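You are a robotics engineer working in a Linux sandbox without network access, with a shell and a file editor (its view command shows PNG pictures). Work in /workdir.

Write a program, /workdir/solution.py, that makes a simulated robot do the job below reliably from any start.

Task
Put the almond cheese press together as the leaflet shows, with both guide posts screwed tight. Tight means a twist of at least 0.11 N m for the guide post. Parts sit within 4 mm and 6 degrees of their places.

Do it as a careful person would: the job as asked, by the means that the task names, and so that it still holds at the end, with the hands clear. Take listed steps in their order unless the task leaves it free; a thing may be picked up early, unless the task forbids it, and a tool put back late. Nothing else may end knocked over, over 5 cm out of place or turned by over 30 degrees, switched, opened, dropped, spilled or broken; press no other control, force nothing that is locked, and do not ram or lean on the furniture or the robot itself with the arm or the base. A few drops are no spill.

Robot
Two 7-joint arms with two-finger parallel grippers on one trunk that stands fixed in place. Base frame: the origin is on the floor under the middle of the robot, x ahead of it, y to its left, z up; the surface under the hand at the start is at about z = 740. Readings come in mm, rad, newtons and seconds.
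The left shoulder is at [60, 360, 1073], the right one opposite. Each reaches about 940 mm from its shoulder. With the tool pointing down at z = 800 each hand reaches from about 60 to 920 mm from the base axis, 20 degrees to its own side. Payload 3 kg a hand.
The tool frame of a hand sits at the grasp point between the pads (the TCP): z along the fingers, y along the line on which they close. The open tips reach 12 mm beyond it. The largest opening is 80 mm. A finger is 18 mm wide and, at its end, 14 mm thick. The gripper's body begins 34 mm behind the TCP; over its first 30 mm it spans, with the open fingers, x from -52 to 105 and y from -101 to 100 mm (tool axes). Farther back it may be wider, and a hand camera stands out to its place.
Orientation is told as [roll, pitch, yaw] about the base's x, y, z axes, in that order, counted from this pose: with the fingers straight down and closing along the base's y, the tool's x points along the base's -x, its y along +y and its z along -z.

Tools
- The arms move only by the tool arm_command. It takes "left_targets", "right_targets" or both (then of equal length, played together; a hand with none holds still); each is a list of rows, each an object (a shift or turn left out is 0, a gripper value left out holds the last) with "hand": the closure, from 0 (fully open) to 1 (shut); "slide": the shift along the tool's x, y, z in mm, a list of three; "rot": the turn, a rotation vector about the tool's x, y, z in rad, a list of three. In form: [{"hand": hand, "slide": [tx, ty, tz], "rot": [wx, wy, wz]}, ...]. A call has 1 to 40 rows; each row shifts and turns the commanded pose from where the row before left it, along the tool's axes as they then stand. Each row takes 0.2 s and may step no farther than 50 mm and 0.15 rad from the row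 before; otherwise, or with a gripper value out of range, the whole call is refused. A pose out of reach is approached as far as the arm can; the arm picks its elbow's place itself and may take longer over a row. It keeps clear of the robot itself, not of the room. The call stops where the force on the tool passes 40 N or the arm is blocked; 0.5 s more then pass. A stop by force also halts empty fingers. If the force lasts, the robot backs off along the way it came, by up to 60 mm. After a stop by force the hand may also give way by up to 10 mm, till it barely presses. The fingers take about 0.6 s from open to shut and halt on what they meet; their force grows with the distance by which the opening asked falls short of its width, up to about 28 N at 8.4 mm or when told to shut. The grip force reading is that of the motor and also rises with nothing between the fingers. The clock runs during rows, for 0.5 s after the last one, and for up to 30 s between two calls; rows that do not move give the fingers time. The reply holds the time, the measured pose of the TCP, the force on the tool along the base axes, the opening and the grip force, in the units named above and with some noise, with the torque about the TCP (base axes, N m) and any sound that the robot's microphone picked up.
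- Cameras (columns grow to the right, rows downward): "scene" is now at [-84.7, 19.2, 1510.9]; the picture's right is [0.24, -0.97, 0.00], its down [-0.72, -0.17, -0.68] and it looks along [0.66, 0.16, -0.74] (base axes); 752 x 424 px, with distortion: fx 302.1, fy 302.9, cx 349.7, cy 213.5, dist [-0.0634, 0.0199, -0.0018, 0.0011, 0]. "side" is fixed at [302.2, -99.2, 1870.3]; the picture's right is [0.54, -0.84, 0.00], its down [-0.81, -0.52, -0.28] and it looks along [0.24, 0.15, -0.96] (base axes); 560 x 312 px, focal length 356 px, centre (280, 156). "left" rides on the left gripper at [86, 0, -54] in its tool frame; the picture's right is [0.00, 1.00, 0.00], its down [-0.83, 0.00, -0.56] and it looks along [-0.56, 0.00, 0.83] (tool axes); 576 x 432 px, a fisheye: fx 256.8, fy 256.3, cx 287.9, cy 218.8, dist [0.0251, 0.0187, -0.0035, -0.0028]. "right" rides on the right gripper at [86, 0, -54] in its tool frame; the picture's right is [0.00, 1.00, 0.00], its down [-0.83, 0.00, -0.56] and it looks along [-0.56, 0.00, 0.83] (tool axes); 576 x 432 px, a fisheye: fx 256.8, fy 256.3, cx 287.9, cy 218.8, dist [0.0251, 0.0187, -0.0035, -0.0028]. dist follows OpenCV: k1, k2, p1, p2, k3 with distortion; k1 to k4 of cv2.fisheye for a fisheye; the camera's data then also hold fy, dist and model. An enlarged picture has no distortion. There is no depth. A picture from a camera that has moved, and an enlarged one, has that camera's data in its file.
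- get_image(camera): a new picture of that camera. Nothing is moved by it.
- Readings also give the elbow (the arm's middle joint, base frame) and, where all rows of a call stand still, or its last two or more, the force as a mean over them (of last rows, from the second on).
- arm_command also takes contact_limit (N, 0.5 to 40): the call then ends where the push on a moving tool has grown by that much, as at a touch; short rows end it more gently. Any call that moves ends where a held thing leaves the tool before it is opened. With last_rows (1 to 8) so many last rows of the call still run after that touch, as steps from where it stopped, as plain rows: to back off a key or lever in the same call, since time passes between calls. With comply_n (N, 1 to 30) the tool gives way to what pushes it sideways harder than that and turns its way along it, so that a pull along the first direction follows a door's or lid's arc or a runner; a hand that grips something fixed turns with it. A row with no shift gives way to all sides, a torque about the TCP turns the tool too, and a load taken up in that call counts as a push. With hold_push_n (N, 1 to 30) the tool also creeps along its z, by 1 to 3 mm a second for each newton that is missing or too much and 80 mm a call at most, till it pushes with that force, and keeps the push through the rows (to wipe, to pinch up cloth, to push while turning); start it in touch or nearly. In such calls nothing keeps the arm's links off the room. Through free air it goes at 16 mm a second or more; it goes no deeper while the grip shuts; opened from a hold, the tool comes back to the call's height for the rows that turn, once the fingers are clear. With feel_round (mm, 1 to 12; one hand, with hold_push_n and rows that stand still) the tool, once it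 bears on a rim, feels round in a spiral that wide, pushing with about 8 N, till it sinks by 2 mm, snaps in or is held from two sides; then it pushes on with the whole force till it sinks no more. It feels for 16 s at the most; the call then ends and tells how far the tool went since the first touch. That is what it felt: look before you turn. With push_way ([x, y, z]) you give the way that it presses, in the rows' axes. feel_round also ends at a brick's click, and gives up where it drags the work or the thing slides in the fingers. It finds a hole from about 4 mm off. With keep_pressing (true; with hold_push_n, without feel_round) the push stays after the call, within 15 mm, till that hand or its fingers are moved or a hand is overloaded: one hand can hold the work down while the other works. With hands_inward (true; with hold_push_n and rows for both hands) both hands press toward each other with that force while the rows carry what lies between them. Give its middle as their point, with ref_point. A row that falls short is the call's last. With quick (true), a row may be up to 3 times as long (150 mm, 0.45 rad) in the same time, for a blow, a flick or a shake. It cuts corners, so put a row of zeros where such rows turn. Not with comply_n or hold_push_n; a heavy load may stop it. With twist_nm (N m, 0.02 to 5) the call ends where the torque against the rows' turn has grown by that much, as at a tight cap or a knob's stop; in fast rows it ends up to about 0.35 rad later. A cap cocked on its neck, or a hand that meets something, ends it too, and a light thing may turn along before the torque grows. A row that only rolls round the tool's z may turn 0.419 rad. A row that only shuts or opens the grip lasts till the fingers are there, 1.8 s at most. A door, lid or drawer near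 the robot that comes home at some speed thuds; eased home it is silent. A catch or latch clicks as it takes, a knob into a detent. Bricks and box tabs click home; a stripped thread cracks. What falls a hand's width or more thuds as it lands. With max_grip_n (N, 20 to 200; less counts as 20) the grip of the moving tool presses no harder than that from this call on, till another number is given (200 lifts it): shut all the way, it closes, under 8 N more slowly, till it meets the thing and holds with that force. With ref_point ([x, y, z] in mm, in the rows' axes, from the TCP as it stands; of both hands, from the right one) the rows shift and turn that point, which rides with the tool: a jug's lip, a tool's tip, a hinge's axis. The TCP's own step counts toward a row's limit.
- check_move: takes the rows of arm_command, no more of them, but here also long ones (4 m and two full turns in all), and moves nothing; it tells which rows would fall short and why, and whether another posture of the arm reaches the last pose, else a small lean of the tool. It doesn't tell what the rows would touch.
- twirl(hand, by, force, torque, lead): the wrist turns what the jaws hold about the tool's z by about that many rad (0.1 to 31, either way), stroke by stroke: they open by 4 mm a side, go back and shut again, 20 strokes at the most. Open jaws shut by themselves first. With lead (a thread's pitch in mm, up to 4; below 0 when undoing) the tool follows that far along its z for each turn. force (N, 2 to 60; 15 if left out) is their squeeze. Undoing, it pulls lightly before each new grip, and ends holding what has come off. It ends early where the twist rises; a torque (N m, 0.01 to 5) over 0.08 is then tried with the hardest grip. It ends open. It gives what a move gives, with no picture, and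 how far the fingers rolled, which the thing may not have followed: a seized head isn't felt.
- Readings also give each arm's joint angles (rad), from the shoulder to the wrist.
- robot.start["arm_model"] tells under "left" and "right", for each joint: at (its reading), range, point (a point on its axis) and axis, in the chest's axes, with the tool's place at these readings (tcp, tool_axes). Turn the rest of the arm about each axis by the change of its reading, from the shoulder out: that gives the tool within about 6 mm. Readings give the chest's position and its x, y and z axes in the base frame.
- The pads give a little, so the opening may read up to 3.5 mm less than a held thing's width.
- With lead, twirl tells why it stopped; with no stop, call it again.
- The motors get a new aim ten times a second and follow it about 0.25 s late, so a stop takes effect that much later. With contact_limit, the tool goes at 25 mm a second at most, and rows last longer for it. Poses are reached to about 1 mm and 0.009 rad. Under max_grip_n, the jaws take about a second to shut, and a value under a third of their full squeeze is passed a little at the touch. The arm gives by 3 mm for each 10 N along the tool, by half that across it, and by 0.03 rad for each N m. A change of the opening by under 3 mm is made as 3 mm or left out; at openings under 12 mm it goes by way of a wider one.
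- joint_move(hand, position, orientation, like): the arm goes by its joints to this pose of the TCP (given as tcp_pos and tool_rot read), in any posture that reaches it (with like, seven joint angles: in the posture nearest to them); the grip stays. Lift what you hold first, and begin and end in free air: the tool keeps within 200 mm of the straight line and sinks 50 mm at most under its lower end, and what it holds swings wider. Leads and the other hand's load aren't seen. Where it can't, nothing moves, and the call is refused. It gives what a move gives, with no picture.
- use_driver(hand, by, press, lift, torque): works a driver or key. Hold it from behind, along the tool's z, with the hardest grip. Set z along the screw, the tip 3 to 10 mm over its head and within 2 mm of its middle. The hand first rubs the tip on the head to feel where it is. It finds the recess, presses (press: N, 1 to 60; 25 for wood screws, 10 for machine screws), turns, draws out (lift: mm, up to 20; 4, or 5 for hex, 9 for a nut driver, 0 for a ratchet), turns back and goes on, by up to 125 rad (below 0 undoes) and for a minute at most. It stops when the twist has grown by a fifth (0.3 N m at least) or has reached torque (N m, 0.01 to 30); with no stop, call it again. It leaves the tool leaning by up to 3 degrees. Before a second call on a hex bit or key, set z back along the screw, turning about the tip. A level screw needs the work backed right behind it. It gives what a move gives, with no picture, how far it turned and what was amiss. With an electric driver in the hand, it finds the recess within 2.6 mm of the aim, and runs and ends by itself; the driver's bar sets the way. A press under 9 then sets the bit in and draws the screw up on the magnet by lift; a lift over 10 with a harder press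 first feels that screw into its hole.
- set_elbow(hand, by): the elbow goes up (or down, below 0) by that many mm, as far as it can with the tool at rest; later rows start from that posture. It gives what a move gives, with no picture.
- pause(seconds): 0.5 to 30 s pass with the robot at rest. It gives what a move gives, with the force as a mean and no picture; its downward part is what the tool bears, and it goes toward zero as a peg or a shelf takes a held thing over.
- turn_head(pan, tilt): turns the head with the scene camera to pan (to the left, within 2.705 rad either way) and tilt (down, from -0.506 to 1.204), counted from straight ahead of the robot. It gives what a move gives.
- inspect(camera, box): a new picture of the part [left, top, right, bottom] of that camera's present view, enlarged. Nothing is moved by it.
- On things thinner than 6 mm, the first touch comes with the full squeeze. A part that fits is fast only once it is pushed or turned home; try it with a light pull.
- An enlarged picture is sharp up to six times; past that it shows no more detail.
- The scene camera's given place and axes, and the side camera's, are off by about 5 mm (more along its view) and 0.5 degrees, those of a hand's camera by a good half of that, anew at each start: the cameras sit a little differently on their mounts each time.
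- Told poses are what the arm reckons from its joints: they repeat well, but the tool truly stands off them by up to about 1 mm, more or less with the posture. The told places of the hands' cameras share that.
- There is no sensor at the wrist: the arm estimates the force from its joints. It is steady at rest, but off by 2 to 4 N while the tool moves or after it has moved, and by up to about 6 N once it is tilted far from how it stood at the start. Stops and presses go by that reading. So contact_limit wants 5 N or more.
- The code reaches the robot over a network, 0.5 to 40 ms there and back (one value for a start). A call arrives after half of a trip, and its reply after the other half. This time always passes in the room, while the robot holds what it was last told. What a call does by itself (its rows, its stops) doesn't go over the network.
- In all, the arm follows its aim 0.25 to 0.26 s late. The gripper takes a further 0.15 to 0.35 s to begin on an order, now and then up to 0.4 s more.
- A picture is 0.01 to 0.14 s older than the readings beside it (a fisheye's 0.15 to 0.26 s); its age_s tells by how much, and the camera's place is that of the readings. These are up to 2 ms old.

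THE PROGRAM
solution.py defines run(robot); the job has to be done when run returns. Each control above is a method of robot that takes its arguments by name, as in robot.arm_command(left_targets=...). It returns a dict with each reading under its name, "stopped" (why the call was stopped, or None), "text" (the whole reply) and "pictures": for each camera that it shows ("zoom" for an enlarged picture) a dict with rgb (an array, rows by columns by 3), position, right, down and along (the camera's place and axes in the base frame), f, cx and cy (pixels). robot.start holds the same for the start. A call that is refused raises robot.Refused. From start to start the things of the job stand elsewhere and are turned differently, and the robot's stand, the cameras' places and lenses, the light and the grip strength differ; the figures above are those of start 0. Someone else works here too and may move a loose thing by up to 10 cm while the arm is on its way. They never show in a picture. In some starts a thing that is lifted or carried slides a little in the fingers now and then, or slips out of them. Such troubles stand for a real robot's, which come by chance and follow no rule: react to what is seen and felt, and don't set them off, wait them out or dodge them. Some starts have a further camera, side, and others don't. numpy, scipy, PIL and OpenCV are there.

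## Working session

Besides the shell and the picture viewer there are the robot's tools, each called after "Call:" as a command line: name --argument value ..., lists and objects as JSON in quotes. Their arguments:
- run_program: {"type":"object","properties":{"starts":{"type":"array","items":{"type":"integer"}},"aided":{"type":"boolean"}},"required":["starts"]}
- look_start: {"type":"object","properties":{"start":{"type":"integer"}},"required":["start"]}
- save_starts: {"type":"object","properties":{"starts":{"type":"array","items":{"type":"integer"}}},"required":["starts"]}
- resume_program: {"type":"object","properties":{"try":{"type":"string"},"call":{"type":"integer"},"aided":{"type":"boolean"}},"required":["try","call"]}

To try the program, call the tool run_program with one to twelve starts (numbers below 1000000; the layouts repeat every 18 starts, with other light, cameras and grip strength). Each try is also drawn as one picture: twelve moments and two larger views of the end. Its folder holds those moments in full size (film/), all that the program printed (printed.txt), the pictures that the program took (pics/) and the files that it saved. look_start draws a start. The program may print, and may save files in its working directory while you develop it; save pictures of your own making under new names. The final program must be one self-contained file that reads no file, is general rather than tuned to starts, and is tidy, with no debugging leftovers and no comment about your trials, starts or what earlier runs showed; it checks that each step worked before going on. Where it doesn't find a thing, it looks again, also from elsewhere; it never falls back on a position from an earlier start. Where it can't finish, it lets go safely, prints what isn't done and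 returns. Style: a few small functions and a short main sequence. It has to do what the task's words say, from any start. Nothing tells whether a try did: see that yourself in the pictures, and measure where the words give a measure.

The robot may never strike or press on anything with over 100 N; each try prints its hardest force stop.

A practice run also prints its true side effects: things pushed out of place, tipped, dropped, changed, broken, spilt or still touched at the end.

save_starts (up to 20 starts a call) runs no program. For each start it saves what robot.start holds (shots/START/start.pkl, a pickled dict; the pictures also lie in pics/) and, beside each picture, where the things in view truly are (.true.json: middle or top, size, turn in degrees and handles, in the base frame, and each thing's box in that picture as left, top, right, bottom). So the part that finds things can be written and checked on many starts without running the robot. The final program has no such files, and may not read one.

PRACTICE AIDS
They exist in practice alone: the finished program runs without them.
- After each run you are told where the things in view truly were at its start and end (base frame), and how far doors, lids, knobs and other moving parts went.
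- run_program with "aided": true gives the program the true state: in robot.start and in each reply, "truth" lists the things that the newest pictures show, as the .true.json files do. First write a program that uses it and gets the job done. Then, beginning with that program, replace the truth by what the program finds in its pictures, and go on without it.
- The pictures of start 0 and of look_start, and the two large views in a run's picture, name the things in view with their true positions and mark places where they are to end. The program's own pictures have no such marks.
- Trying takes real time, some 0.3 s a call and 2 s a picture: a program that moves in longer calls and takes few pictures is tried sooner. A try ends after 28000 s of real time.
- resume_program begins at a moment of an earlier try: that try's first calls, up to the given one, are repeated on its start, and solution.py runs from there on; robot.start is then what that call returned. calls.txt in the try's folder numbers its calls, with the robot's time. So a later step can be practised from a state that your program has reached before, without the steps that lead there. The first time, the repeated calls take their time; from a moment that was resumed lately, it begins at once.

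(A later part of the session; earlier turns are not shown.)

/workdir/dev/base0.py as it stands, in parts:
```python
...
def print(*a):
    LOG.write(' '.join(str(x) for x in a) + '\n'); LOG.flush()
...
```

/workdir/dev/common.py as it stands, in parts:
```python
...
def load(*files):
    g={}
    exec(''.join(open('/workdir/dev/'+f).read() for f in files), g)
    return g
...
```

```bash
cd /workdir; ls; ls dev runs; cat dev/a_geom.py
```

```text
dev
pics
runs
shots
solution.py
start0
dev:
a_geom.py
b_vision.py
base0.py
bundle.pkl
bundle.py
c_find.py
common.py
e1.py
e2.py
e3.py
e4.py
mont.py
ortho.py
show.py
t_col.py
t_det.py

runs:
002_start0
003_start0
004_start0
005_start0
006_start0
007_start19
007_start20
007_start21
007_start22
007_start23
007_start24
007_start25
007_start26
007_start27
007_start29
007_start32
007_start34
"""Assemble the almond cheese press: posts, tray, moulds, followers, board, weights, tie bar.

Every part is a model of upright prisms. The models are matched to the pictures to find,
grip, seat and check the parts, and they keep the hands clear of everything else.
Lengths are in mm, angles in rad, poses are 4x4 matrices in the robot's base frame.
"""
import copy
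import itertools
from collections import namedtuple
from functools import lru_cache

import cv2
import numpy as np
from numpy.linalg import inv, norm
from scipy.spatial.transform import Rotation

TABLE = 740.0


# ---------------------------------------------------------------- geometry

def pose(x=0.0, y=0.0, z=0.0, yaw=0.0, pitch=0.0, roll=0.0):
    T = np.eye(4)
    T[:3, :3] = Rotation.from_euler("xyz", [roll, pitch, yaw]).as_matrix()
    T[:3, 3] = x, y, z
    return T


def twist(v):
    """The pose made of a shift v[:3] and a rotation vector v[3:]."""
    T = np.eye(4)
    T[:3, :3] = Rotation.from_rotvec(v[3:]).as_matrix()
    T[:3, 3] = v[:3]
    return T


def carry(T, points):
    return points @ T[:3, :3].T + T[:3, 3]


def heading(T):
    return np.arctan2(T[1, 0], T[0, 0])


def lean(T):
    return np.arccos(np.clip(T[2, 2], -1, 1))


def wrap(angle):
    return (angle + np.pi) % (2 * np.pi) - np.pi


Prism = namedtuple("Prism", "length width low high corner x y", defaults=(6.0, 0.0, 0.0))


def rod(diameter, low, high, x=0.0):
    return Prism(diameter, diameter, low, high, diameter / 2, x)


def pair(diameter, low, high, x):
    return [rod(diameter, low, high, x), rod(diameter, low, high, -x)]


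SOLIDS = {
    "base": [Prism(244, 112, 0, 26), Prism(170, 97.4, 26, 30.6), *pair(8, 26, 38, 100)],
    "post": [rod(20, 0, 151.5), rod(12, 151.5, 167)],
    "tray": [Prism(153, 78.6, 0, 24, 7.2)],
    "mould": [rod(58, 0, 55)],
    "follower": [rod(49, 1, 10.5), rod(24, 10.5, 74.5)],
    "board": [Prism(240, 52, 0, 16), *pair(10, 16, 41, 48)],
    "weight": [rod(54, 0.5, 30.5)],
    "bar": [Prism(232, 30, 0, 16)],
    "stand": [Prism(120, 60, 0, 14)],
    "leaflet": [Prism(420, 303, -4, 0, 0.5, 0, 151.5)],
}
HOLES = {
    "base": [Prism(155.5, 81.5, 30.6, 30.6, 0.5)],
    "mould": [rod(53.2, 55, 55)],
    "board": pair(22, 16, 16, 100),
    "weight": [rod(11.2, 30.5, 30.5)],
    "bar": pair(13, 16, 16, 100),
}


class Thing:
    def __init__(self, kind, T, solids=None):
        self.kind, self.T = kind, T
        self.solids = solids or SOLIDS[kind]

    def at(self, T):
        return Thing(self.kind, T, self.solids)

    @property
    def xy(self):
        return self.T[:2, 3]

    def distance(self, points):
        """Signed distance of the points from the thing's surface."""
        p = carry(inv(self.T), points)
        best = np.full(len(p), np.inf)
        for s in self.solids:
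            u = np.abs(p[:, 0] - s.x) - s.length / 2 + s.corner
            v = np.abs(p[:, 1] - s.y) - s.width / 2 + s.corner
            side = np.hypot(np.maximum(u, 0), np.maximum(v, 0)) + np.minimum(np.maximum(u, v), 0) - s.corner
            end = np.maximum(s.low - p[:, 2], p[:, 2] - s.high)
            best = np.minimum(best, np.hypot(np.maximum(side, 0), np.maximum(end, 0))
                              + np.minimum(np.maximum(side, end), 0))
        return best

    def hides(self, points, eye, margin):
        """Whether the thing, grown by margin, lies between each point and the eye."""
        p, e = carry(inv(self.T), points), carry(inv(self.T), eye)
        start, step = p @ FACES.T, (e - p) @ FACES.T + 1e-9
        hidden = np.zeros(len(p), bool)
        for s in self.solids:
            t = (extent(s) + margin - start) / step
            hidden |= np.where(step < 0, t, 0).max(1).clip(0) < np.where(step > 0, t, 1).min(1).clip(max=1)
        return hidden

    def surface(self):
        return carry(self.T, np.vstack([skin(s) for s in self.solids]))


FACES = np.array([[np.cos(a), np.sin(a), 0] for a in np.arange(32) * np.pi / 16] + [[0, 0, 1], [0, 0, -1]])


@lru_cache(None)
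def extent(s):
    """How far the prism reaches along each of FACES."""
    flat = FACES[:-2, :2]
    side = flat @ [s.x, s.y] + np.abs(flat) @ [s.length / 2 - s.corner, s.width / 2 - s.corner] + s.corner
    return np.r_[side, s.high, -s.low]


@lru_cache(None)
def outline(s, spacing=4.0):
    """Points round a prism's cross section, in order, with their outward normals."""
    points, normals = [], []
    half = np.array([s.length, s.width]) / 2 - s.corner
    arc = max(2, round(s.corner * np.pi / 2 / spacing), 0 if half.any() or spacing > 4 else 6)
    corners = half * [[1, 1], [-1, 1], [-1, -1], [1, -1], [1, 1]]
    for k, (a, b) in enumerate(zip(corners, corners[1:])):
        count = round(norm(b - a) / spacing / 1.5)
        angles = np.pi / 2 * (k + np.r_[(np.arange(arc) + 0.5) / arc, np.ones(count)])
        share = np.r_[np.zeros(arc), (np.arange(count) + 0.5) / max(count, 1)]
        normals.append(np.c_[np.cos(angles), np.sin(angles), 0 * angles])
        points.append(np.c_[a + share[:, None] * (b - a) + [s.x, s.y], 0 * share] + s.corner * normals[-1])
    return np.vstack(points), np.vstack(normals)


@lru_cache(None)
def skin(s):
    """Points about 12 mm apart on a prism's surface."""
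    ring = outline(s, 9.0)[0]
    levels = np.linspace(s.low, s.high, 2 + int((s.high - s.low) / 14))
    middle = np.array([s.x, s.y, 0])
    caps = [middle + (ring[::2] - middle) * k + [0, 0, z] for k in (0.2, 0.6) for z in (s.low, s.high)]
    return np.vstack([ring + [0, 0, z] for z in levels] + caps)


def edges(things, eye, others=()):
    """The points of the things' edges and silhouettes that the eye sees, with their directions."""
    points, ways = [], []
    for thing in things:
        e = carry(inv(thing.T), eye)
        p, w = [], []
        for s in thing.solids + HOLES.get(thing.kind, []):
            ring, normals = outline(s)
            for z in {s.low, s.high}:
                p.append(ring + [0, 0, z])
                w.append(np.cross([0, 0, 1], normals))
            facing = ((e - ring) * normals).sum(1)
            levels = np.arange(s.low + 2, s.high - 1, 3.0)[:, None] * [0, 0, 1]
            for i in np.flatnonzero(facing * np.roll(facing, 1) < 0):
                share = facing[i] / (facing[i] - facing[i - 1])
                bulge = s.corner * (1 / norm((normals[i] + normals[i - 1]) / 2) - 1) * 4 * share * (1 - share)
                p.append(ring[i] + share * (ring[i - 1] - ring[i]) + bulge * normals[i] + levels)
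                w.append(0 * levels + [0, 0, 1])
        points.append(carry(thing.T, np.vstack(p)))
        ways.append(np.vstack(w) @ thing.T[:3, :3].T)
    points, ways = np.vstack(points), np.vstack(ways)
    for group, margin in ((things, -0.35), (others, 2.0)):
        for thing in group:
            seen = ~thing.hides(points, eye, margin)
            points, ways = points[seen], ways[seen]
    return points, ways
```

```bash
cd /workdir; cat dev/b_vision.py; cat dev/c_find.py
```

```text
# ---------------------------------------------------------------- pictures

def camera_pose(pic):
    T = np.eye(4)
    T[:3, :3] = Rotation.from_matrix(np.array([pic["right"], pic["down"], pic["along"]]).T).as_matrix()
    T[:3, 3] = pic["position"]
    return T


def pixels(pic, camera, points):
    """Where points appear in a picture with the lens of pic, taken from the pose camera."""
    x, y, z = np.moveaxis(carry(inv(camera), points), -1, 0)
    if pic.get("model") == "fisheye":
        radius = np.hypot(x, y) + 1e-9
        angle = np.arctan2(radius, z)
        scale = angle * np.polyval([*pic["dist"][::-1], 1], angle ** 2) / radius
    else:
        scale = 1 / np.maximum(z, 1.0)
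        if "dist" in pic:
            scale = scale * np.polyval([*pic["dist"][1::-1], 1], (x * x + y * y) * scale ** 2)
    return np.stack([pic["f"] * x * scale + pic["cx"], pic.get("fy", pic["f"]) * y * scale + pic["cy"]], -1)


def sample(image, uv):
    """Interpolated values of an image at a 2-D array of pixels, 0 outside it."""
    uv = uv.astype(np.float32)
    return np.concatenate([cv2.remap(image, part, None, cv2.INTER_LINEAR)
                           for part in np.array_split(uv, 1 + len(uv) // 30000)])


OPPONENT = np.array([[1 / 3, 1 / 3, 1 / 3], [2, -2, 0], [0.5, 0.5, -1]], np.float32)


class View:
    """A picture, the pose of its camera and the robot's own parts that may block it."""

    def __init__(self, pic, correction=np.eye(4), blockers=()):
        self.pic, self.T, self.blockers = pic, camera_pose(pic) @ correction, list(blockers)
        self.eye = self.T[:3, 3]
        logs = np.log(pic["rgb"].astype(np.float32) + 20)
        self.colour = cv2.GaussianBlur(logs @ OPPONENT.T, (0, 0), 1.0)
        gx, gy = (cv2.Sobel(self.colour, -1, *d, scale=1 / 8) for d in ((1, 0), (0, 1)))
        strength = np.sqrt((gx * gx + gy * gy).sum(2, keepdims=True))
        doubled = np.dstack([(gx * gx - gy * gy).sum(2), 2 * (gx * gy).sum(2)])
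        self.orientation = doubled / (strength ** 2 + 0.035 ** 2)

    def pixels(self, points):
        return pixels(self.pic, self.T, points)

    def pixel_size(self, points):
        return norm(points - self.eye, axis=-1) / self.pic["f"]

    def contains(self, uv):
        return ((uv > 3) & (uv < np.array(self.colour.shape[1::-1]) - 4)).all(-1)

    def edges(self, things, others=()):
        """Visible edge points, their pixels and the normals of the edges in the picture."""
        points, ways = edges(things, self.eye, self.blockers + list(others))
        uv = self.pixels(points)
        along = self.pixels(points + 0.1 * ways) - uv
        normals = along[:, ::-1] * [1, -1] / (norm(along, axis=1, keepdims=True) + 1e-9)
        inside = self.contains(uv)
        return points[inside], uv[inside], normals[inside]

    def agreement(self, uv, normals, blur):
        """For each row of pixels: how well the picture's edges run the way the model's do."""
        field = cv2.GaussianBlur(self.orientation, (0, 0), max(blur, 0.3))
        x, y = normals.T
        return (sample(field, uv) * np.c_[x * x - y * y, 2 * x * y]).sum(2).mean(1)

    def match(self, things, others, radius):
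        """For each visible edge point: its normal, the nearest clear edge along it, and if there is one."""
        points, uv, normals = self.edges(things, others)
        if len(points) == 0:
            return points, normals, uv, np.zeros(0, bool)
        steps = np.linspace(-1, 1, 41)
        span = np.maximum(radius / self.pixel_size(points), 2.0)
        line = uv[:, None] + (span[:, None] * steps)[..., None] * normals[:, None]
        half = 0.8 * normals[:, None]
        change = norm(sample(self.colour, line + half) - sample(self.colour, line - half), axis=2)
        peaks = np.pad((change[:, 1:-1] >= change[:, :-2]) & (change[:, 1:-1] > change[:, 2:]), ((0, 0), (1, 1)))
        merit = change * peaks * np.exp(-steps ** 2)
        return points, normals, line[np.arange(len(uv)), merit.argmax(1)], merit.max(1) > 0.03


def shifted(things, move):
    return [t.at(move @ t.T) for t in things]


def search(view, things, frame, grid, others=(), step=1.5):
    """The move, among the twists of the grid about frame, that lays the things best on the picture."""
    points, _, normals = view.edges(things, others)
    if len(points) < 10:
        return np.eye(4)
    keep = slice(None, None, 1 + len(points) // 200)
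    local = carry(inv(frame), points[keep])
    turned = np.einsum("gij,pj->gpi", Rotation.from_rotvec(grid[:, 3:]).as_matrix(), local)
    uv = view.pixels(carry(frame, turned + grid[:, None, :3]))
    scores = view.agreement(uv, normals[keep], 0.5 * step / view.pixel_size(points).mean())
    return frame @ twist(grid[scores.argmax()]) @ inv(frame)


def grid_of(*axes):
    """All twists with each component within (limit, step), or 0 where the axis is given as 0."""
    ranges = [np.arange(-a[0], a[0] + 1e-6, a[1]) if a else [0.0] for a in axes]
    return np.array(list(itertools.product(*ranges)))


def refine(views, things, frame, sigma, others=(), radii=(2.5, 1.2, 0.7), mount=np.zeros(6)):
    """Fit a rigid group of things to the pictures' edges.

    sigma and mount tell how far the group (about frame) and the camera may be off.
    Returns the group's move, the camera's correction and the share of the edges that were found.
    """
    scale, x = np.r_[sigma, mount], np.zeros(12)

    def unpack(x):
        return frame @ twist(x[:6] * scale[:6]) @ inv(frame), twist(x[6:] * scale[6:])

    for radius in radii:
        move, fix = unpack(x)
        found = [View.match(corrected(v, fix), shifted(things, move), others, radius) for v in views]
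        back = inv(move)

        def gaps(x):
            move, fix = unpack(x)
            return np.concatenate([((pixels(v.pic, v.T @ fix, carry(move @ back, p)) - hit) * n).sum(1)
                                   * v.pixel_size(p) for v, (p, n, hit, _) in zip(views, found)])

        valid = np.concatenate([f[3] for f in found])
        if valid.sum() < 10:
            return np.eye(4), np.eye(4), 0.0
        start, gap = x, gaps(x)
        slope = np.array([(gaps(x + 1e-3 * e) - gap) * 1e3 if s else 0 * gap for e, s in zip(np.eye(12), scale)]).T
        for _ in range(5):
            error = gap + slope @ (x - start)
            weight = valid / (1 + (4 * error / radius) ** 2) * 600 * len(views) / len(gap)
            x = x - np.linalg.solve(slope.T @ (weight[:, None] * slope) + np.eye(12), slope.T @ (weight * error) + x)
    size = np.concatenate([v.pixel_size(f[0]) for v, f in zip(views, found)])
    return *unpack(x), float(np.mean(valid & (np.abs(gaps(x)) < np.maximum(0.4, 0.8 * size))))


def corrected(view, fix):
    other = copy.copy(view)
    other.T = view.T @ fix
    other.eye = other.T[:3, 3]
    return other


# ---------------------------------------------------------------- finding things

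UPRIGHT = pose(z=TABLE)
COUNT = {"leaflet": 1, "base": 1, "board": 1, "bar": 1, "stand": 1, "post": 2, "tray": 1,
         "mould": 2, "follower": 2, "weight": 2}
ROUND = ("post", "mould", "follower", "weight")
RESTS = {"leaflet": [pose(z=TABLE + 2, roll=np.radians(60))], "post": [pose(z=TABLE + 14), UPRIGHT]}
# Bounds on (brightness, redness), both counted from the table's green.
WOOD, PALE = ((-0.7, 0.42), (1.5, 1.2)), ((-0.4, 0.11), (2.0, 0.42))
COLOURS = {"leaflet": PALE, "tray": PALE, "mould": PALE,
           "follower": ((-1.5, 0.38), (0.2, 1.2)), "weight": ((-2.0, 0.06), (-0.1, 0.42))}
AREA = np.stack(np.meshgrid(np.arange(260, 1021, 5.0), np.arange(-500, 701, 5.0), [0.0], indexing="ij"), -1)[:, :, 0]


def tint(view):
    """Brightness and redness of each pixel, counted from the table's green."""
    uv = view.pixels(AREA[::4, ::4].reshape(-1, 3) + [0, 0, TABLE])
    seen = sample(view.colour, uv[view.contains(uv), None])[:, 0]
    seen = seen[seen[:, 0] > 3.6]
    green = np.median(seen[seen[:, 1] <= np.percentile(seen[:, 1], 50)], axis=0)
    return (view.colour - green)[..., :2]


def silhouettes(view, things):
    mask = np.zeros(view.colour.shape[:2], np.uint8)
    for thing in things:
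        for s in thing.solids:
            uv = view.pixels(carry(thing.T, skin(s))).clip(-3000, 3000)
            cv2.fillConvexPoly(mask, cv2.convexHull(np.int32(uv.round())), 1)
    return mask


def guesses(view, kind, rest, coloured):
    """Rough poses of a kind of thing, from its colour and its edges: (score, pose)."""
    found = []
    model = Thing(kind, rest)
    body = model.surface()
    body = body[np.linspace(0, len(body) - 1, 40).astype(int)]
    body += 0.15 * (body.mean(0) - body)
    turns = {"leaflet": np.radians(np.arange(-110, -69, 2.0))}.get(kind, np.radians(np.arange(0, 180, 4.0)))
    if kind in ROUND:
        turns = [0.0] if lean(rest) < 0.1 else np.radians(np.arange(0, 360, 6.0))
    for yaw in turns:
        points = carry(pose(yaw=yaw), body)
        cells = AREA.reshape(-1, 3)
        for probes, share in ((points.mean(0, keepdims=True), 0.2), (points[::5], 0.4), (points, 0.55)):
            if len(cells):
                cells = cells[sample(coloured, view.pixels(cells[:, None] + probes)).mean(1) > share]
        patches = (cells[:, :2] // 70) @ [100, 1]
        for patch in np.unique(patches):
            near = cells[patches == patch]
            middle = near.mean(0)
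            rim, _, normals = view.edges([model.at(pose(*middle, yaw) @ rest)])
            if len(rim) > 30:
                keep = slice(None, None, 1 + len(rim) // 120)
                scores = view.agreement(view.pixels(rim[keep] + (near - middle)[:, None]), normals[keep],
                                        2.0 / view.pixel_size(middle + rest[:3, 3]))
                found.append((scores.max(), pose(*near[scores.argmax()], yaw) @ rest))
    return found


def settle(view, things, others, reach=6.0, turn=0.05):
    """Fit things that rest on something level: they can shift and turn about the upright."""
    frame = pose(*things[0].T[:3, 3])
    step = max(1.5, reach / 20)
    turns = 0 if things[0].kind in ROUND and lean(things[0].T) < 0.1 else (turn, min(turn, step / 100))
    things = shifted(things, search(view, things, frame, grid_of((reach, step), (reach, step), 0, 0, 0, turns),
                                    others, step))
    move, _, quality = refine([view], things, pose(*things[0].T[:3, 3]), [3, 3, 1, 0, 0, 0.03], others,
                              (1.5 * step, 1.2, 0.7))
    return shifted(things, move), quality


def overlap(a, b):
    return a.distance(b.surface()).min() < -4 or b.distance(a.surface()).min() < -4


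def detect(views, kind, known, wanted, rests=None):
    """Up to wanted things of a kind that lie about on the table and are not among the known ones."""
    low, high = COLOURS.get(kind, WOOD)
    candidates = []
    for view in views:
        colour = tint(view)
        coloured = ((colour > low) & (colour < high)).all(2) & ~silhouettes(view, known).astype(bool)
        coloured = cv2.blur(coloured.astype(np.float32), (5, 5))
        for rest in rests or RESTS.get(kind, [UPRIGHT]):
            candidates += [(score, T, view) for score, T in guesses(view, kind, rest, coloured)]
    fits = []
    for score, T, view in sorted(candidates, key=lambda c: -c[0])[:10]:
        (thing,), quality = settle(view, [Thing(kind, T)], known)
        points, uv, normals = view.edges([thing], known)
        whole = len(edges([thing], view.eye)[0])
        if len(points) > 0.4 * whole and quality > 0.5:
            fits.append((view.agreement(uv[None], normals, 0.7)[0] * (len(points) / whole) ** 0.3, quality, thing))
    found = []
    for score, quality, thing in sorted(fits, key=lambda f: -f[0]):
        if score > 0.2 and not any(overlap(thing, other) for other in known + found):
            thing.score = (round(score, 2), round(quality, 2))
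            found.append(thing)
    return found[:wanted]
```

```bash
cd /workdir; cat dev/base0.py; cat dev/common.py; cat dev/t_det.py; cat dev/e4.py; cat dev/mont.py dev/show.py
```

```text
import time, pickle
import numpy as np, cv2
from scipy.spatial.transform import Rotation as Rot
R0 = np.diag([-1., 1., -1.])
def rot(rpy): return Rot.from_euler('xyz', rpy).as_matrix() @ R0
def down(yaw): return rot([0, 0, yaw])
class Arm:
    def __init__(s, robot, side, st):
        s.robot, s.side, s.st = robot, side, st
    def get(s, k): return s.st['r'][s.side + '_' + k]
    @property
    def p(s): return np.array(s.get('tcp_pos'), float)
    @property
    def R(s): return rot(s.get('tool_rot'))
    def rows(s, p, R=None, step=40, rstep=0.14):
        R = s.R if R is None else R
        d = np.array(p, float) - s.p
        w = Rot.from_matrix(s.R.T @ R).as_rotvec()
        n = int(max(1, np.ceil(np.linalg.norm(d) / step), np.ceil(np.linalg.norm(w) / rstep)))
        out, C = [], s.R
        for i in range(n):
            out.append({'slide': list(C.T @ d / n), 'rot': list(w / n)})
            C = C @ Rot.from_rotvec(w / n).as_matrix()
        return out
    def cmd(s, rows, **kw):
        t = time.time()
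        r = s.robot.arm_command(**{s.side + '_targets': rows}, **kw)
        s.st['r'] = r
        print(s.side, 't=%.1f' % r['t'], 'p', s.p, s.get('tool_rot'), 'F', s.get('contact_force'), 'T', s.get('torque'), 'w', s.get('grip_width'), s.get('finger_force'), 'stop', r['stopped'], list(r.get('pictures', {})), 'q', s.get('joint angles'))
        return r
    def move(s, p, R=None, step=40, **kw):
        return s.cmd(s.rows(p, R, step), **kw)
    def grip(s, width, **kw):
        return s.cmd([{'hand': float(np.clip(1 - width / 80, 0, 1))}], **kw)
def save(name, obj):
    pickle.dump(obj, open(name + '.pkl', 'wb'))
def T(robot, name):
    return [t for t in robot.start['truth'] if t['name'] == name]
LOG = open('log.txt', 'w')
def print(*a):
    LOG.write(' '.join(str(x) for x in a) + '\n'); LOG.flush()
CAM_P = np.array([86., 0, -54])
def project(pic, P):
    P = np.atleast_2d(P) - pic['position']
    x, y, z = P @ pic['right'], P @ pic['down'], P @ pic['along']
    if pic.get('model') == 'fisheye':
        r = np.hypot(x, y) + 1e-9; th = np.arctan2(r, z); k = pic['dist']
        s = th * (1 + k[0]*th**2 + k[1]*th**4 + k[2]*th**6 + k[3]*th**8) / r
        x, y = x*s, y*s
    else:
        x, y = x/z, y/z
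        if 'dist' in pic:
            k1, k2, p1, p2, k3 = pic['dist']; r2 = x*x+y*y; s = 1+k1*r2+k2*r2**2+k3*r2**3
            x, y = x*s+2*p1*x*y+p2*(r2+2*x*x), y*s+p1*(r2+2*y*y)+2*p2*x*y
    return np.c_[pic['f']*x+pic['cx'], pic.get('fy', pic['f'])*y+pic['cy']]
def campic(arm):
    p0 = dict(arm.robot.start['pictures'][arm.side]); R = arm.R
    p0.update(position=arm.p + R @ CAM_P, right=R[:, 1], down=R @ [-0.8268, 0, -0.5625], along=R @ [-0.5625, 0, 0.8268])
    return p0
def zoom(arm, P, rad):
    c = campic(arm); u = project(c, P)[0]; h = max(8, 257 * rad / np.linalg.norm(np.array(P) - c['position']))
    box = [int(max(0, u[0]-h)), int(max(0, u[1]-h)), int(min(576, u[0]+h)), int(min(432, u[1]+h))]
    return arm.robot.inspect(camera=arm.side, box=box)['pictures']['zoom']
import json, glob, pickle, time, sys
NAMES={'press base':'base','drip tray':'tray','cheese mould':'mould','follower':'follower','iron weight':'weight','pressing board':'board','tie bar':'bar','guide post':'post','peg block':'stand','cheese press leaflet':'leaflet'}
def load(*files):
    g={}
    exec(''.join(open('/workdir/dev/'+f).read() for f in files), g)
    return g
def truth(n):
    things={}
    for f in glob.glob(f'/workdir/shots/{n%18}/pics/*.true.json'):
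        for t in json.load(open(f))['things']:
            if t['name'] in NAMES: things[(t['name'],tuple(t['centre']))]=t
    return list(things.values())
from common import *
globals().update(load('a_geom.py','b_vision.py','c_find.py'))
keys=sys.argv[1]
for f in sorted(glob.glob('/workdir/runs/007_start*/shots.pkl'))[int(sys.argv[2])::2]:
    n=int(f.split('start')[1].split('/')[0]); d=pickle.load(open(f,'rb'))
    views=[View(d[k]) for k in keys]; known=[]; s=''; t0=time.time()
    tr=truth(n); off=None
    for kind,c in COUNT.items():
        t1=time.time(); got=detect(views,kind,known,5); known+=got[:c]
        s+=' %s(%.0fs):'%(kind[:3],time.time()-t1)
        for i,g in enumerate(got):
            cand=[np.array(t['centre'][:2]) for t in tr if NAMES[t['name']]==kind]
            e=min([g.xy-p for p in cand],key=norm) if cand and kind!='leaflet' else np.zeros(2)
            if kind=='base' and i==0: off=e
            s+=' %s%.2f/%.2f/%.0f'%('' if i<c else 'x',*g.score,norm(e-off) if off is not None else 0)
        if len(got)<c: s+=' MISSING'
    print(n,'%.0fs'%(time.time()-t0),s,flush=True)
def run(robot):
    st = {'r': robot.start}
    L, R = Arm(robot, 'left', st), Arm(robot, 'right', st)
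    L.move([330, 720, 1100], down(0.6)); R.move([330, -680, 1100], down(-0.6))
    robot.turn_head(pan=0.12, tilt=0.82)
    full = robot.get_image(camera='scene')['pictures']['scene']
    out = {'full': full}
    for name, ys in (('a', (-470, 180)), ('b', (0, 640))):
        P = np.array([[x, y, z] for x, z in ((300, 740), (980, 840)) for y in ys], float)
        u = project(full, P); lo, hi = u.min(0), u.max(0)
        out[name] = robot.inspect(camera='scene', box=[int(max(0, lo[0])), int(lo[1]), int(hi[0]), int(hi[1])])['pictures']['zoom']
    L.move([480, 300, 1100], down(0)); L.cmd([{}]); out['l'] = robot.get_image(camera='left')['pictures']['left']
    R.move([600, -150, 1100], down(0)); R.cmd([{}]); out['r'] = robot.get_image(camera='right')['pictures']['right']
    save('shots', out)
import sys
from PIL import Image
# usage: mont.py out cols scale files...
out, cols, sc = sys.argv[1], int(sys.argv[2]), float(sys.argv[3])
ims=[Image.open(f).convert('RGB') for f in sys.argv[4:]]
ims=[i.resize((int(i.width*sc),int(i.height*sc))) for i in ims]
W=max(i.width for i in ims);H=max(i.height for i in ims)
rows=(len(ims)+cols-1)//cols
o=Image.new('RGB',(W*cols,H*rows))
for j,i in enumerate(ims): o.paste(i,((j%cols)*W,(j//cols)*H))
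o.save(out)
import sys, pickle, numpy as np, cv2
d=pickle.load(open(sys.argv[1],'rb')); cols=int(sys.argv[2]); sc=float(sys.argv[3])
ims=[]
for n in sys.argv[4:]:
    im=d[n]['pic']['rgb'].copy(); im=cv2.resize(im,None,fx=sc,fy=sc,interpolation=cv2.INTER_AREA)
    cv2.putText(im,n,(5,15),0,0.5,(255,255,0),1); ims.append(im)
W=max(i.shape[1] for i in ims);H=max(i.shape[0] for i in ims)
o=np.zeros((H*((len(ims)+cols-1)//cols),W*cols,3),np.uint8)
for j,i in enumerate(ims): o[j//cols*H:j//cols*H+i.shape[0], j%cols*W:j%cols*W+i.shape[1]]=i
cv2.imwrite('/workdir/pics/m.png',o[...,::-1])
```

View /workdir/start0/pics/000_scene.png

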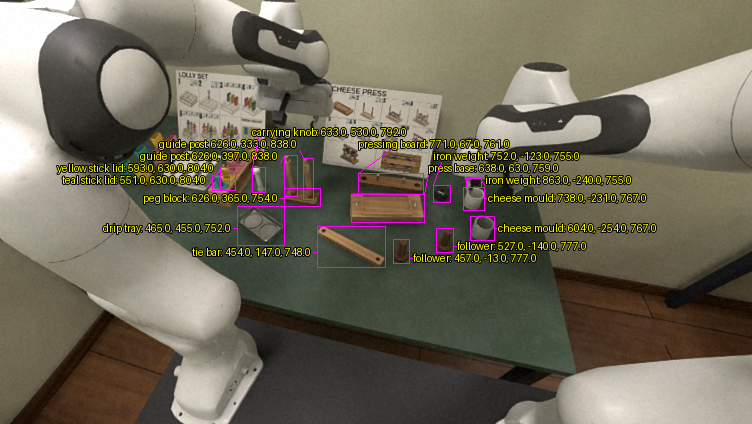

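```bash
cd /workdir; python3 - <<'E'
import pickle,cv2,json,glob
d=pickle.load(open('runs/007_start19/shots.pkl','rb'))
print(d.keys()); 
for k in d: print(k,{a:(b if a!='rgb' else b.shape) for a,b in d[k].items()})
import numpy as np
ims=[d[k]['rgb'] for k in 'ab']
W=max(i.shape[1] for i in ims)
o=np.vstack([np.pad(i,((0,0),(0,W-i.shape[1]),(0,0))) for i in ims])
cv2.imwrite('pics/m.png',o[...,::-1])
print(open(glob.glob('shots/1/pics/*scene.true.json')[0]).read()[:2500])
d=pickle.load(open('runs/005_start0/shots.pkl','rb')); print(list(d))
E
ls runs/007_start19 runs/002_start0/pics
```

```text
dict_keys(['full', 'a', 'b', 'l', 'r'])
full {'position': array([ -82.6,    9.8, 1511.6]), 'right': array([ 0.1191, -0.9929,  0.    ]), 'down': array([-0.7271, -0.0872, -0.681 ]), 'along': array([ 0.6761,  0.0811, -0.7323]), 'f': 344.4, 'cx': 349.7, 'cy': 213.5, 'fy': 345.3, 'dist': array([-0.0634,  0.0199, -0.0018,  0.0011,  0.    ]), 'model': 'radial', 'age_s': 0.033, 'rgb': (424, 752, 3)}
a {'position': array([ -82.6,    9.8, 1511.6]), 'right': array([ 0.1191, -0.9929,  0.    ]), 'down': array([-0.7271, -0.0872, -0.681 ]), 'along': array([ 0.6761,  0.0811, -0.7323]), 'f': 653.7, 'cx': 207.4, 'cy': 180.8, 'age_s': 0.043, 'rgb': (421, 752, 3)}
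b {'position': array([ -82.6,    9.8, 1511.6]), 'right': array([ 0.1191, -0.9929,  0.    ]), 'down': array([-0.7271, -0.0872, -0.681 ]), 'along': array([ 0.6761,  0.0811, -0.7323]), 'f': 694.2, 'cx': 568.9, 'cy': 207.2, 'age_s': 0.03, 'rgb': (421, 752, 3)}
l {'position': array([ 395.7,  298.1, 1153.8]), 'right': array([-0.0063,  1.    ,  0.0022]), 'down': array([0.8279, 0.004 , 0.5608]), 'along': array([ 0.5608,  0.0053, -0.8279]), 'f': 256.8, 'cx': 287.9, 'cy': 218.8, 'fy': 256.3, 'dist': array([ 0.0251,  0.0187, -0.0035, -0.0028]), 'model': 'fisheye', 'age_s': 0.187, 'rgb': (432, 576, 3)}
r {'position': array([ 517.1, -151.3, 1153.9]), 'right': array([ 6.0e-04,  1.0e+00, -2.6e-03]), 'down': array([0.8259, 0.001 , 0.5637]), 'along': array([ 0.5637, -0.0025, -0.8259]), 'f': 256.8, 'cx': 287.9, 'cy': 218.8, 'fy': 256.3, 'dist': array([ 0.0251,  0.0187, -0.0035, -0.0028]), 'model': 'fisheye', 'age_s': 0.231, 'rgb': (432, 576, 3)}
{"time_s": 0.0, "things": [{"name": "press base", "centre": [654.0, 126.0, 759.0], "size": [244.0, 112.0, 39.0], "yaw": -85.0, "tilt": 0, "foot_top_z": [740.0, 779.0], "box": [325, 179, 417, 223]}, {"name": "drip tray", "centre": [449.0, 379.0, 752.0], "size": [153.0, 79.0, 24.0], "yaw": 0.0, "tilt": 0, "foot_top_z": [740.0, 764.0], "box": [231, 213, 283, 270]}, {"name": "cheese mould", "centre": [438.0, -95.0, 767.0], "size": [58.0, 58.0, 55.0], "yaw": 32.0, "tilt": 0, "foot_top_z": [740.0, 795.0], "box": [434, 259, 464, 294]}, {"name": "follower", "centre": [926.0, -193.0, 777.0], "size": [49.0, 49.0, 75.0], "yaw": -93.0, "tilt": 0, "foot_top_z": [740.0, 815.0], "box": [478, 138, 495, 164]}, {"name": "iron weight", "centre": [490.0, 7.0, 755.0], "size": [54.0, 54.0, 31.0], "yaw": 155.0, "tilt": 0, "foot_top_z": [740.0, 771.0], "box": [395, 241,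 419, 267]}, {"name": "cheese mould", "centre": [606.0, -78.0, 767.0], "size": [58.0, 58.0, 55.0], "yaw": -162.0, "tilt": 0, "foot_top_z": [740.0, 795.0], "box": [432, 206, 459, 237]}, {"name": "follower", "centre": [701.0, -225.0, 777.0], "size": [49.0, 49.0, 75.0], "yaw": 148.0, "tilt": 0, "foot_top_z": [740.0, 815.0], "box": [490, 189, 512, 218]}, {"name": "iron weight", "centre": [719.0, -67.0, 755.0], "size": [54.0, 54.0, 31.0], "yaw": 102.0, "tilt": 0, "foot_top_z": [740.0, 771.0], "box": [432, 184, 454, 205]}, {"name": "pressing board", "centre": [774.0, 147.0, 761.0], "size": [240.0, 52.0, 42.0], "yaw": -90.0, "tilt": 0, "foot_top_z": [740.0, 782.0], "box": [332, 159, 413, 186]}, {"name": "tie bar", "centre": [479.0, 175.0, 748.0], "size": [232.0, 30.0, 16.0], "yaw": -59.0, "tilt": 0, "foot_top_z": [740.0, 756.0], "box": [292, 230, 384, 265]}, {"name": "guide post", "centre": [685.0, 429.0, 838.0], "size": [20.0, 20.0, 169.0], "yaw": -80.0, "tilt": 0, "foot_top_z": [754.0, 923.0], "box": [260, 126, 276, 178]}, {"name": "guide post", "centre": [696.0, 366.0, 838.0], "size": [20.0, 20.0, 169.0], "yaw": -80.0, "tilt": 0, "foot_top_z": [754.0, 923.0], "box": [284, 127, 298, 179]}, {"name": "peg block", "centre": [690.0, 397.0, 754.0], "size": [120.0, 60.0, 28.0], "yaw": -80.0, "tilt": 0, "foot_top_z": [740.0, 768.0], "box": [261, 168, 305, 187]}, {"name": "cheese press leaflet", "centre": [920.0, 140.0, 873.0], "size": [420.0, 193.0, 265.0], "yaw": -89.0, "tilt": 0, "foot_top_z": [740.0, 1005.0], "box": [312, 57, 466, 173]}, {"name": "carrying knob", "centre": [633.0, 580.0, 792.0], "size": [28.0, 28.0, 103.0],
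['weight_0.0_60', 'weight_0.8_60', 'weight_-0.8_60', 'mould_0.0_10', 'mould_0.0_110', 'mould_1.2_10', 'mould_1.2_110', 'follower_0.0_30', 'follower_0.0_130', 'follower_1.2_30', 'follower_1.2_130', 'bar_0.0_60', 'bar_-1.2_60', 'base_0.0_80', 'base_0.9_80', 'base_-0.9_80', 'stud_0.0_90', 'stud_-1.2_90', 'board_0.0_60', 'board_0.0_200', 'boardend_0.0_60', 'boardend_0.0_150', 'tray_0.0_30', 'tray_-1.0_30', 'tray_1.0_30', 'tray_0.0_130', 'post_0.0_40', 'post_0.0_130', 'post_-1.0_40', 'post_-1.0_130', 'posts_0.0_220', 'handside', 'handfront', 'handback', 'finger', 'leaflet', 'Lp']
runs/002_start0/pics:
000_left.json
000_left.png
000_right.json
000_right.png
000_scene.json
000_scene.png
000_side.json
000_side.png
001_zoom.json
001_zoom.png
002_zoom.json
002_zoom.png
003_zoom.json
003_zoom.png
004_zoom.json
004_zoom.png
005_zoom.json
005_zoom.png
006_zoom.json
006_zoom.png
007_zoom.json
007_zoom.png
008_zoom.json
008_zoom.png

runs/007_start19:
calls.txt
film
film.png
log.txt
pics
printed.txt
shots.pkl
solution.py
```

View /workdir/pics/m.png

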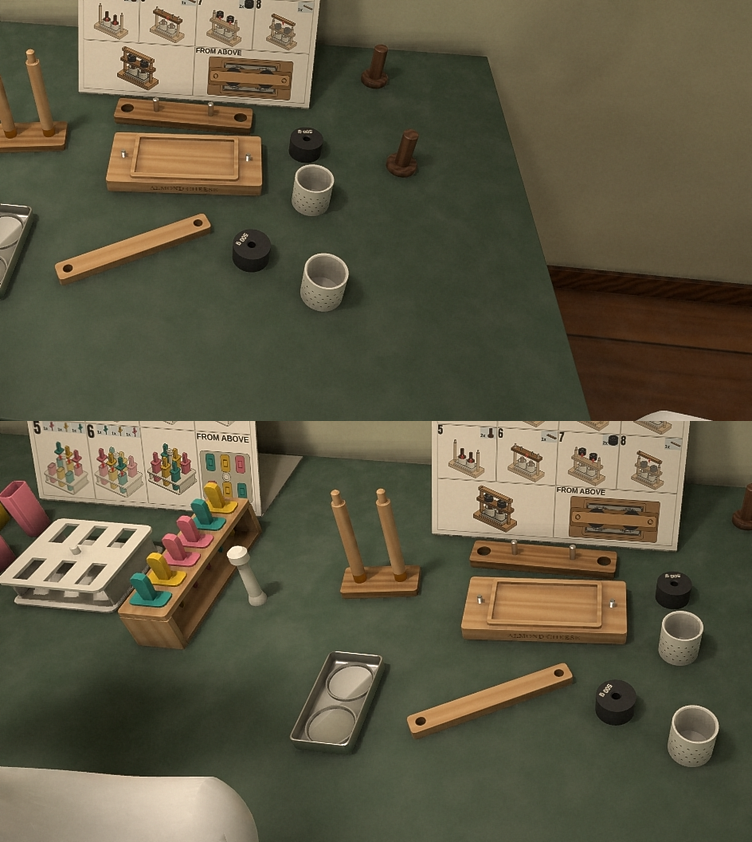

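```bash
cd /workdir; python3 dev/show.py runs/005_start0/shots.pkl 3 0.8 handside handfront handback finger weight_0.0_60 tray_0.0_30 stud_0.0_90 post_0.0_40 board_0.0_60
```

```text
(no output)
```

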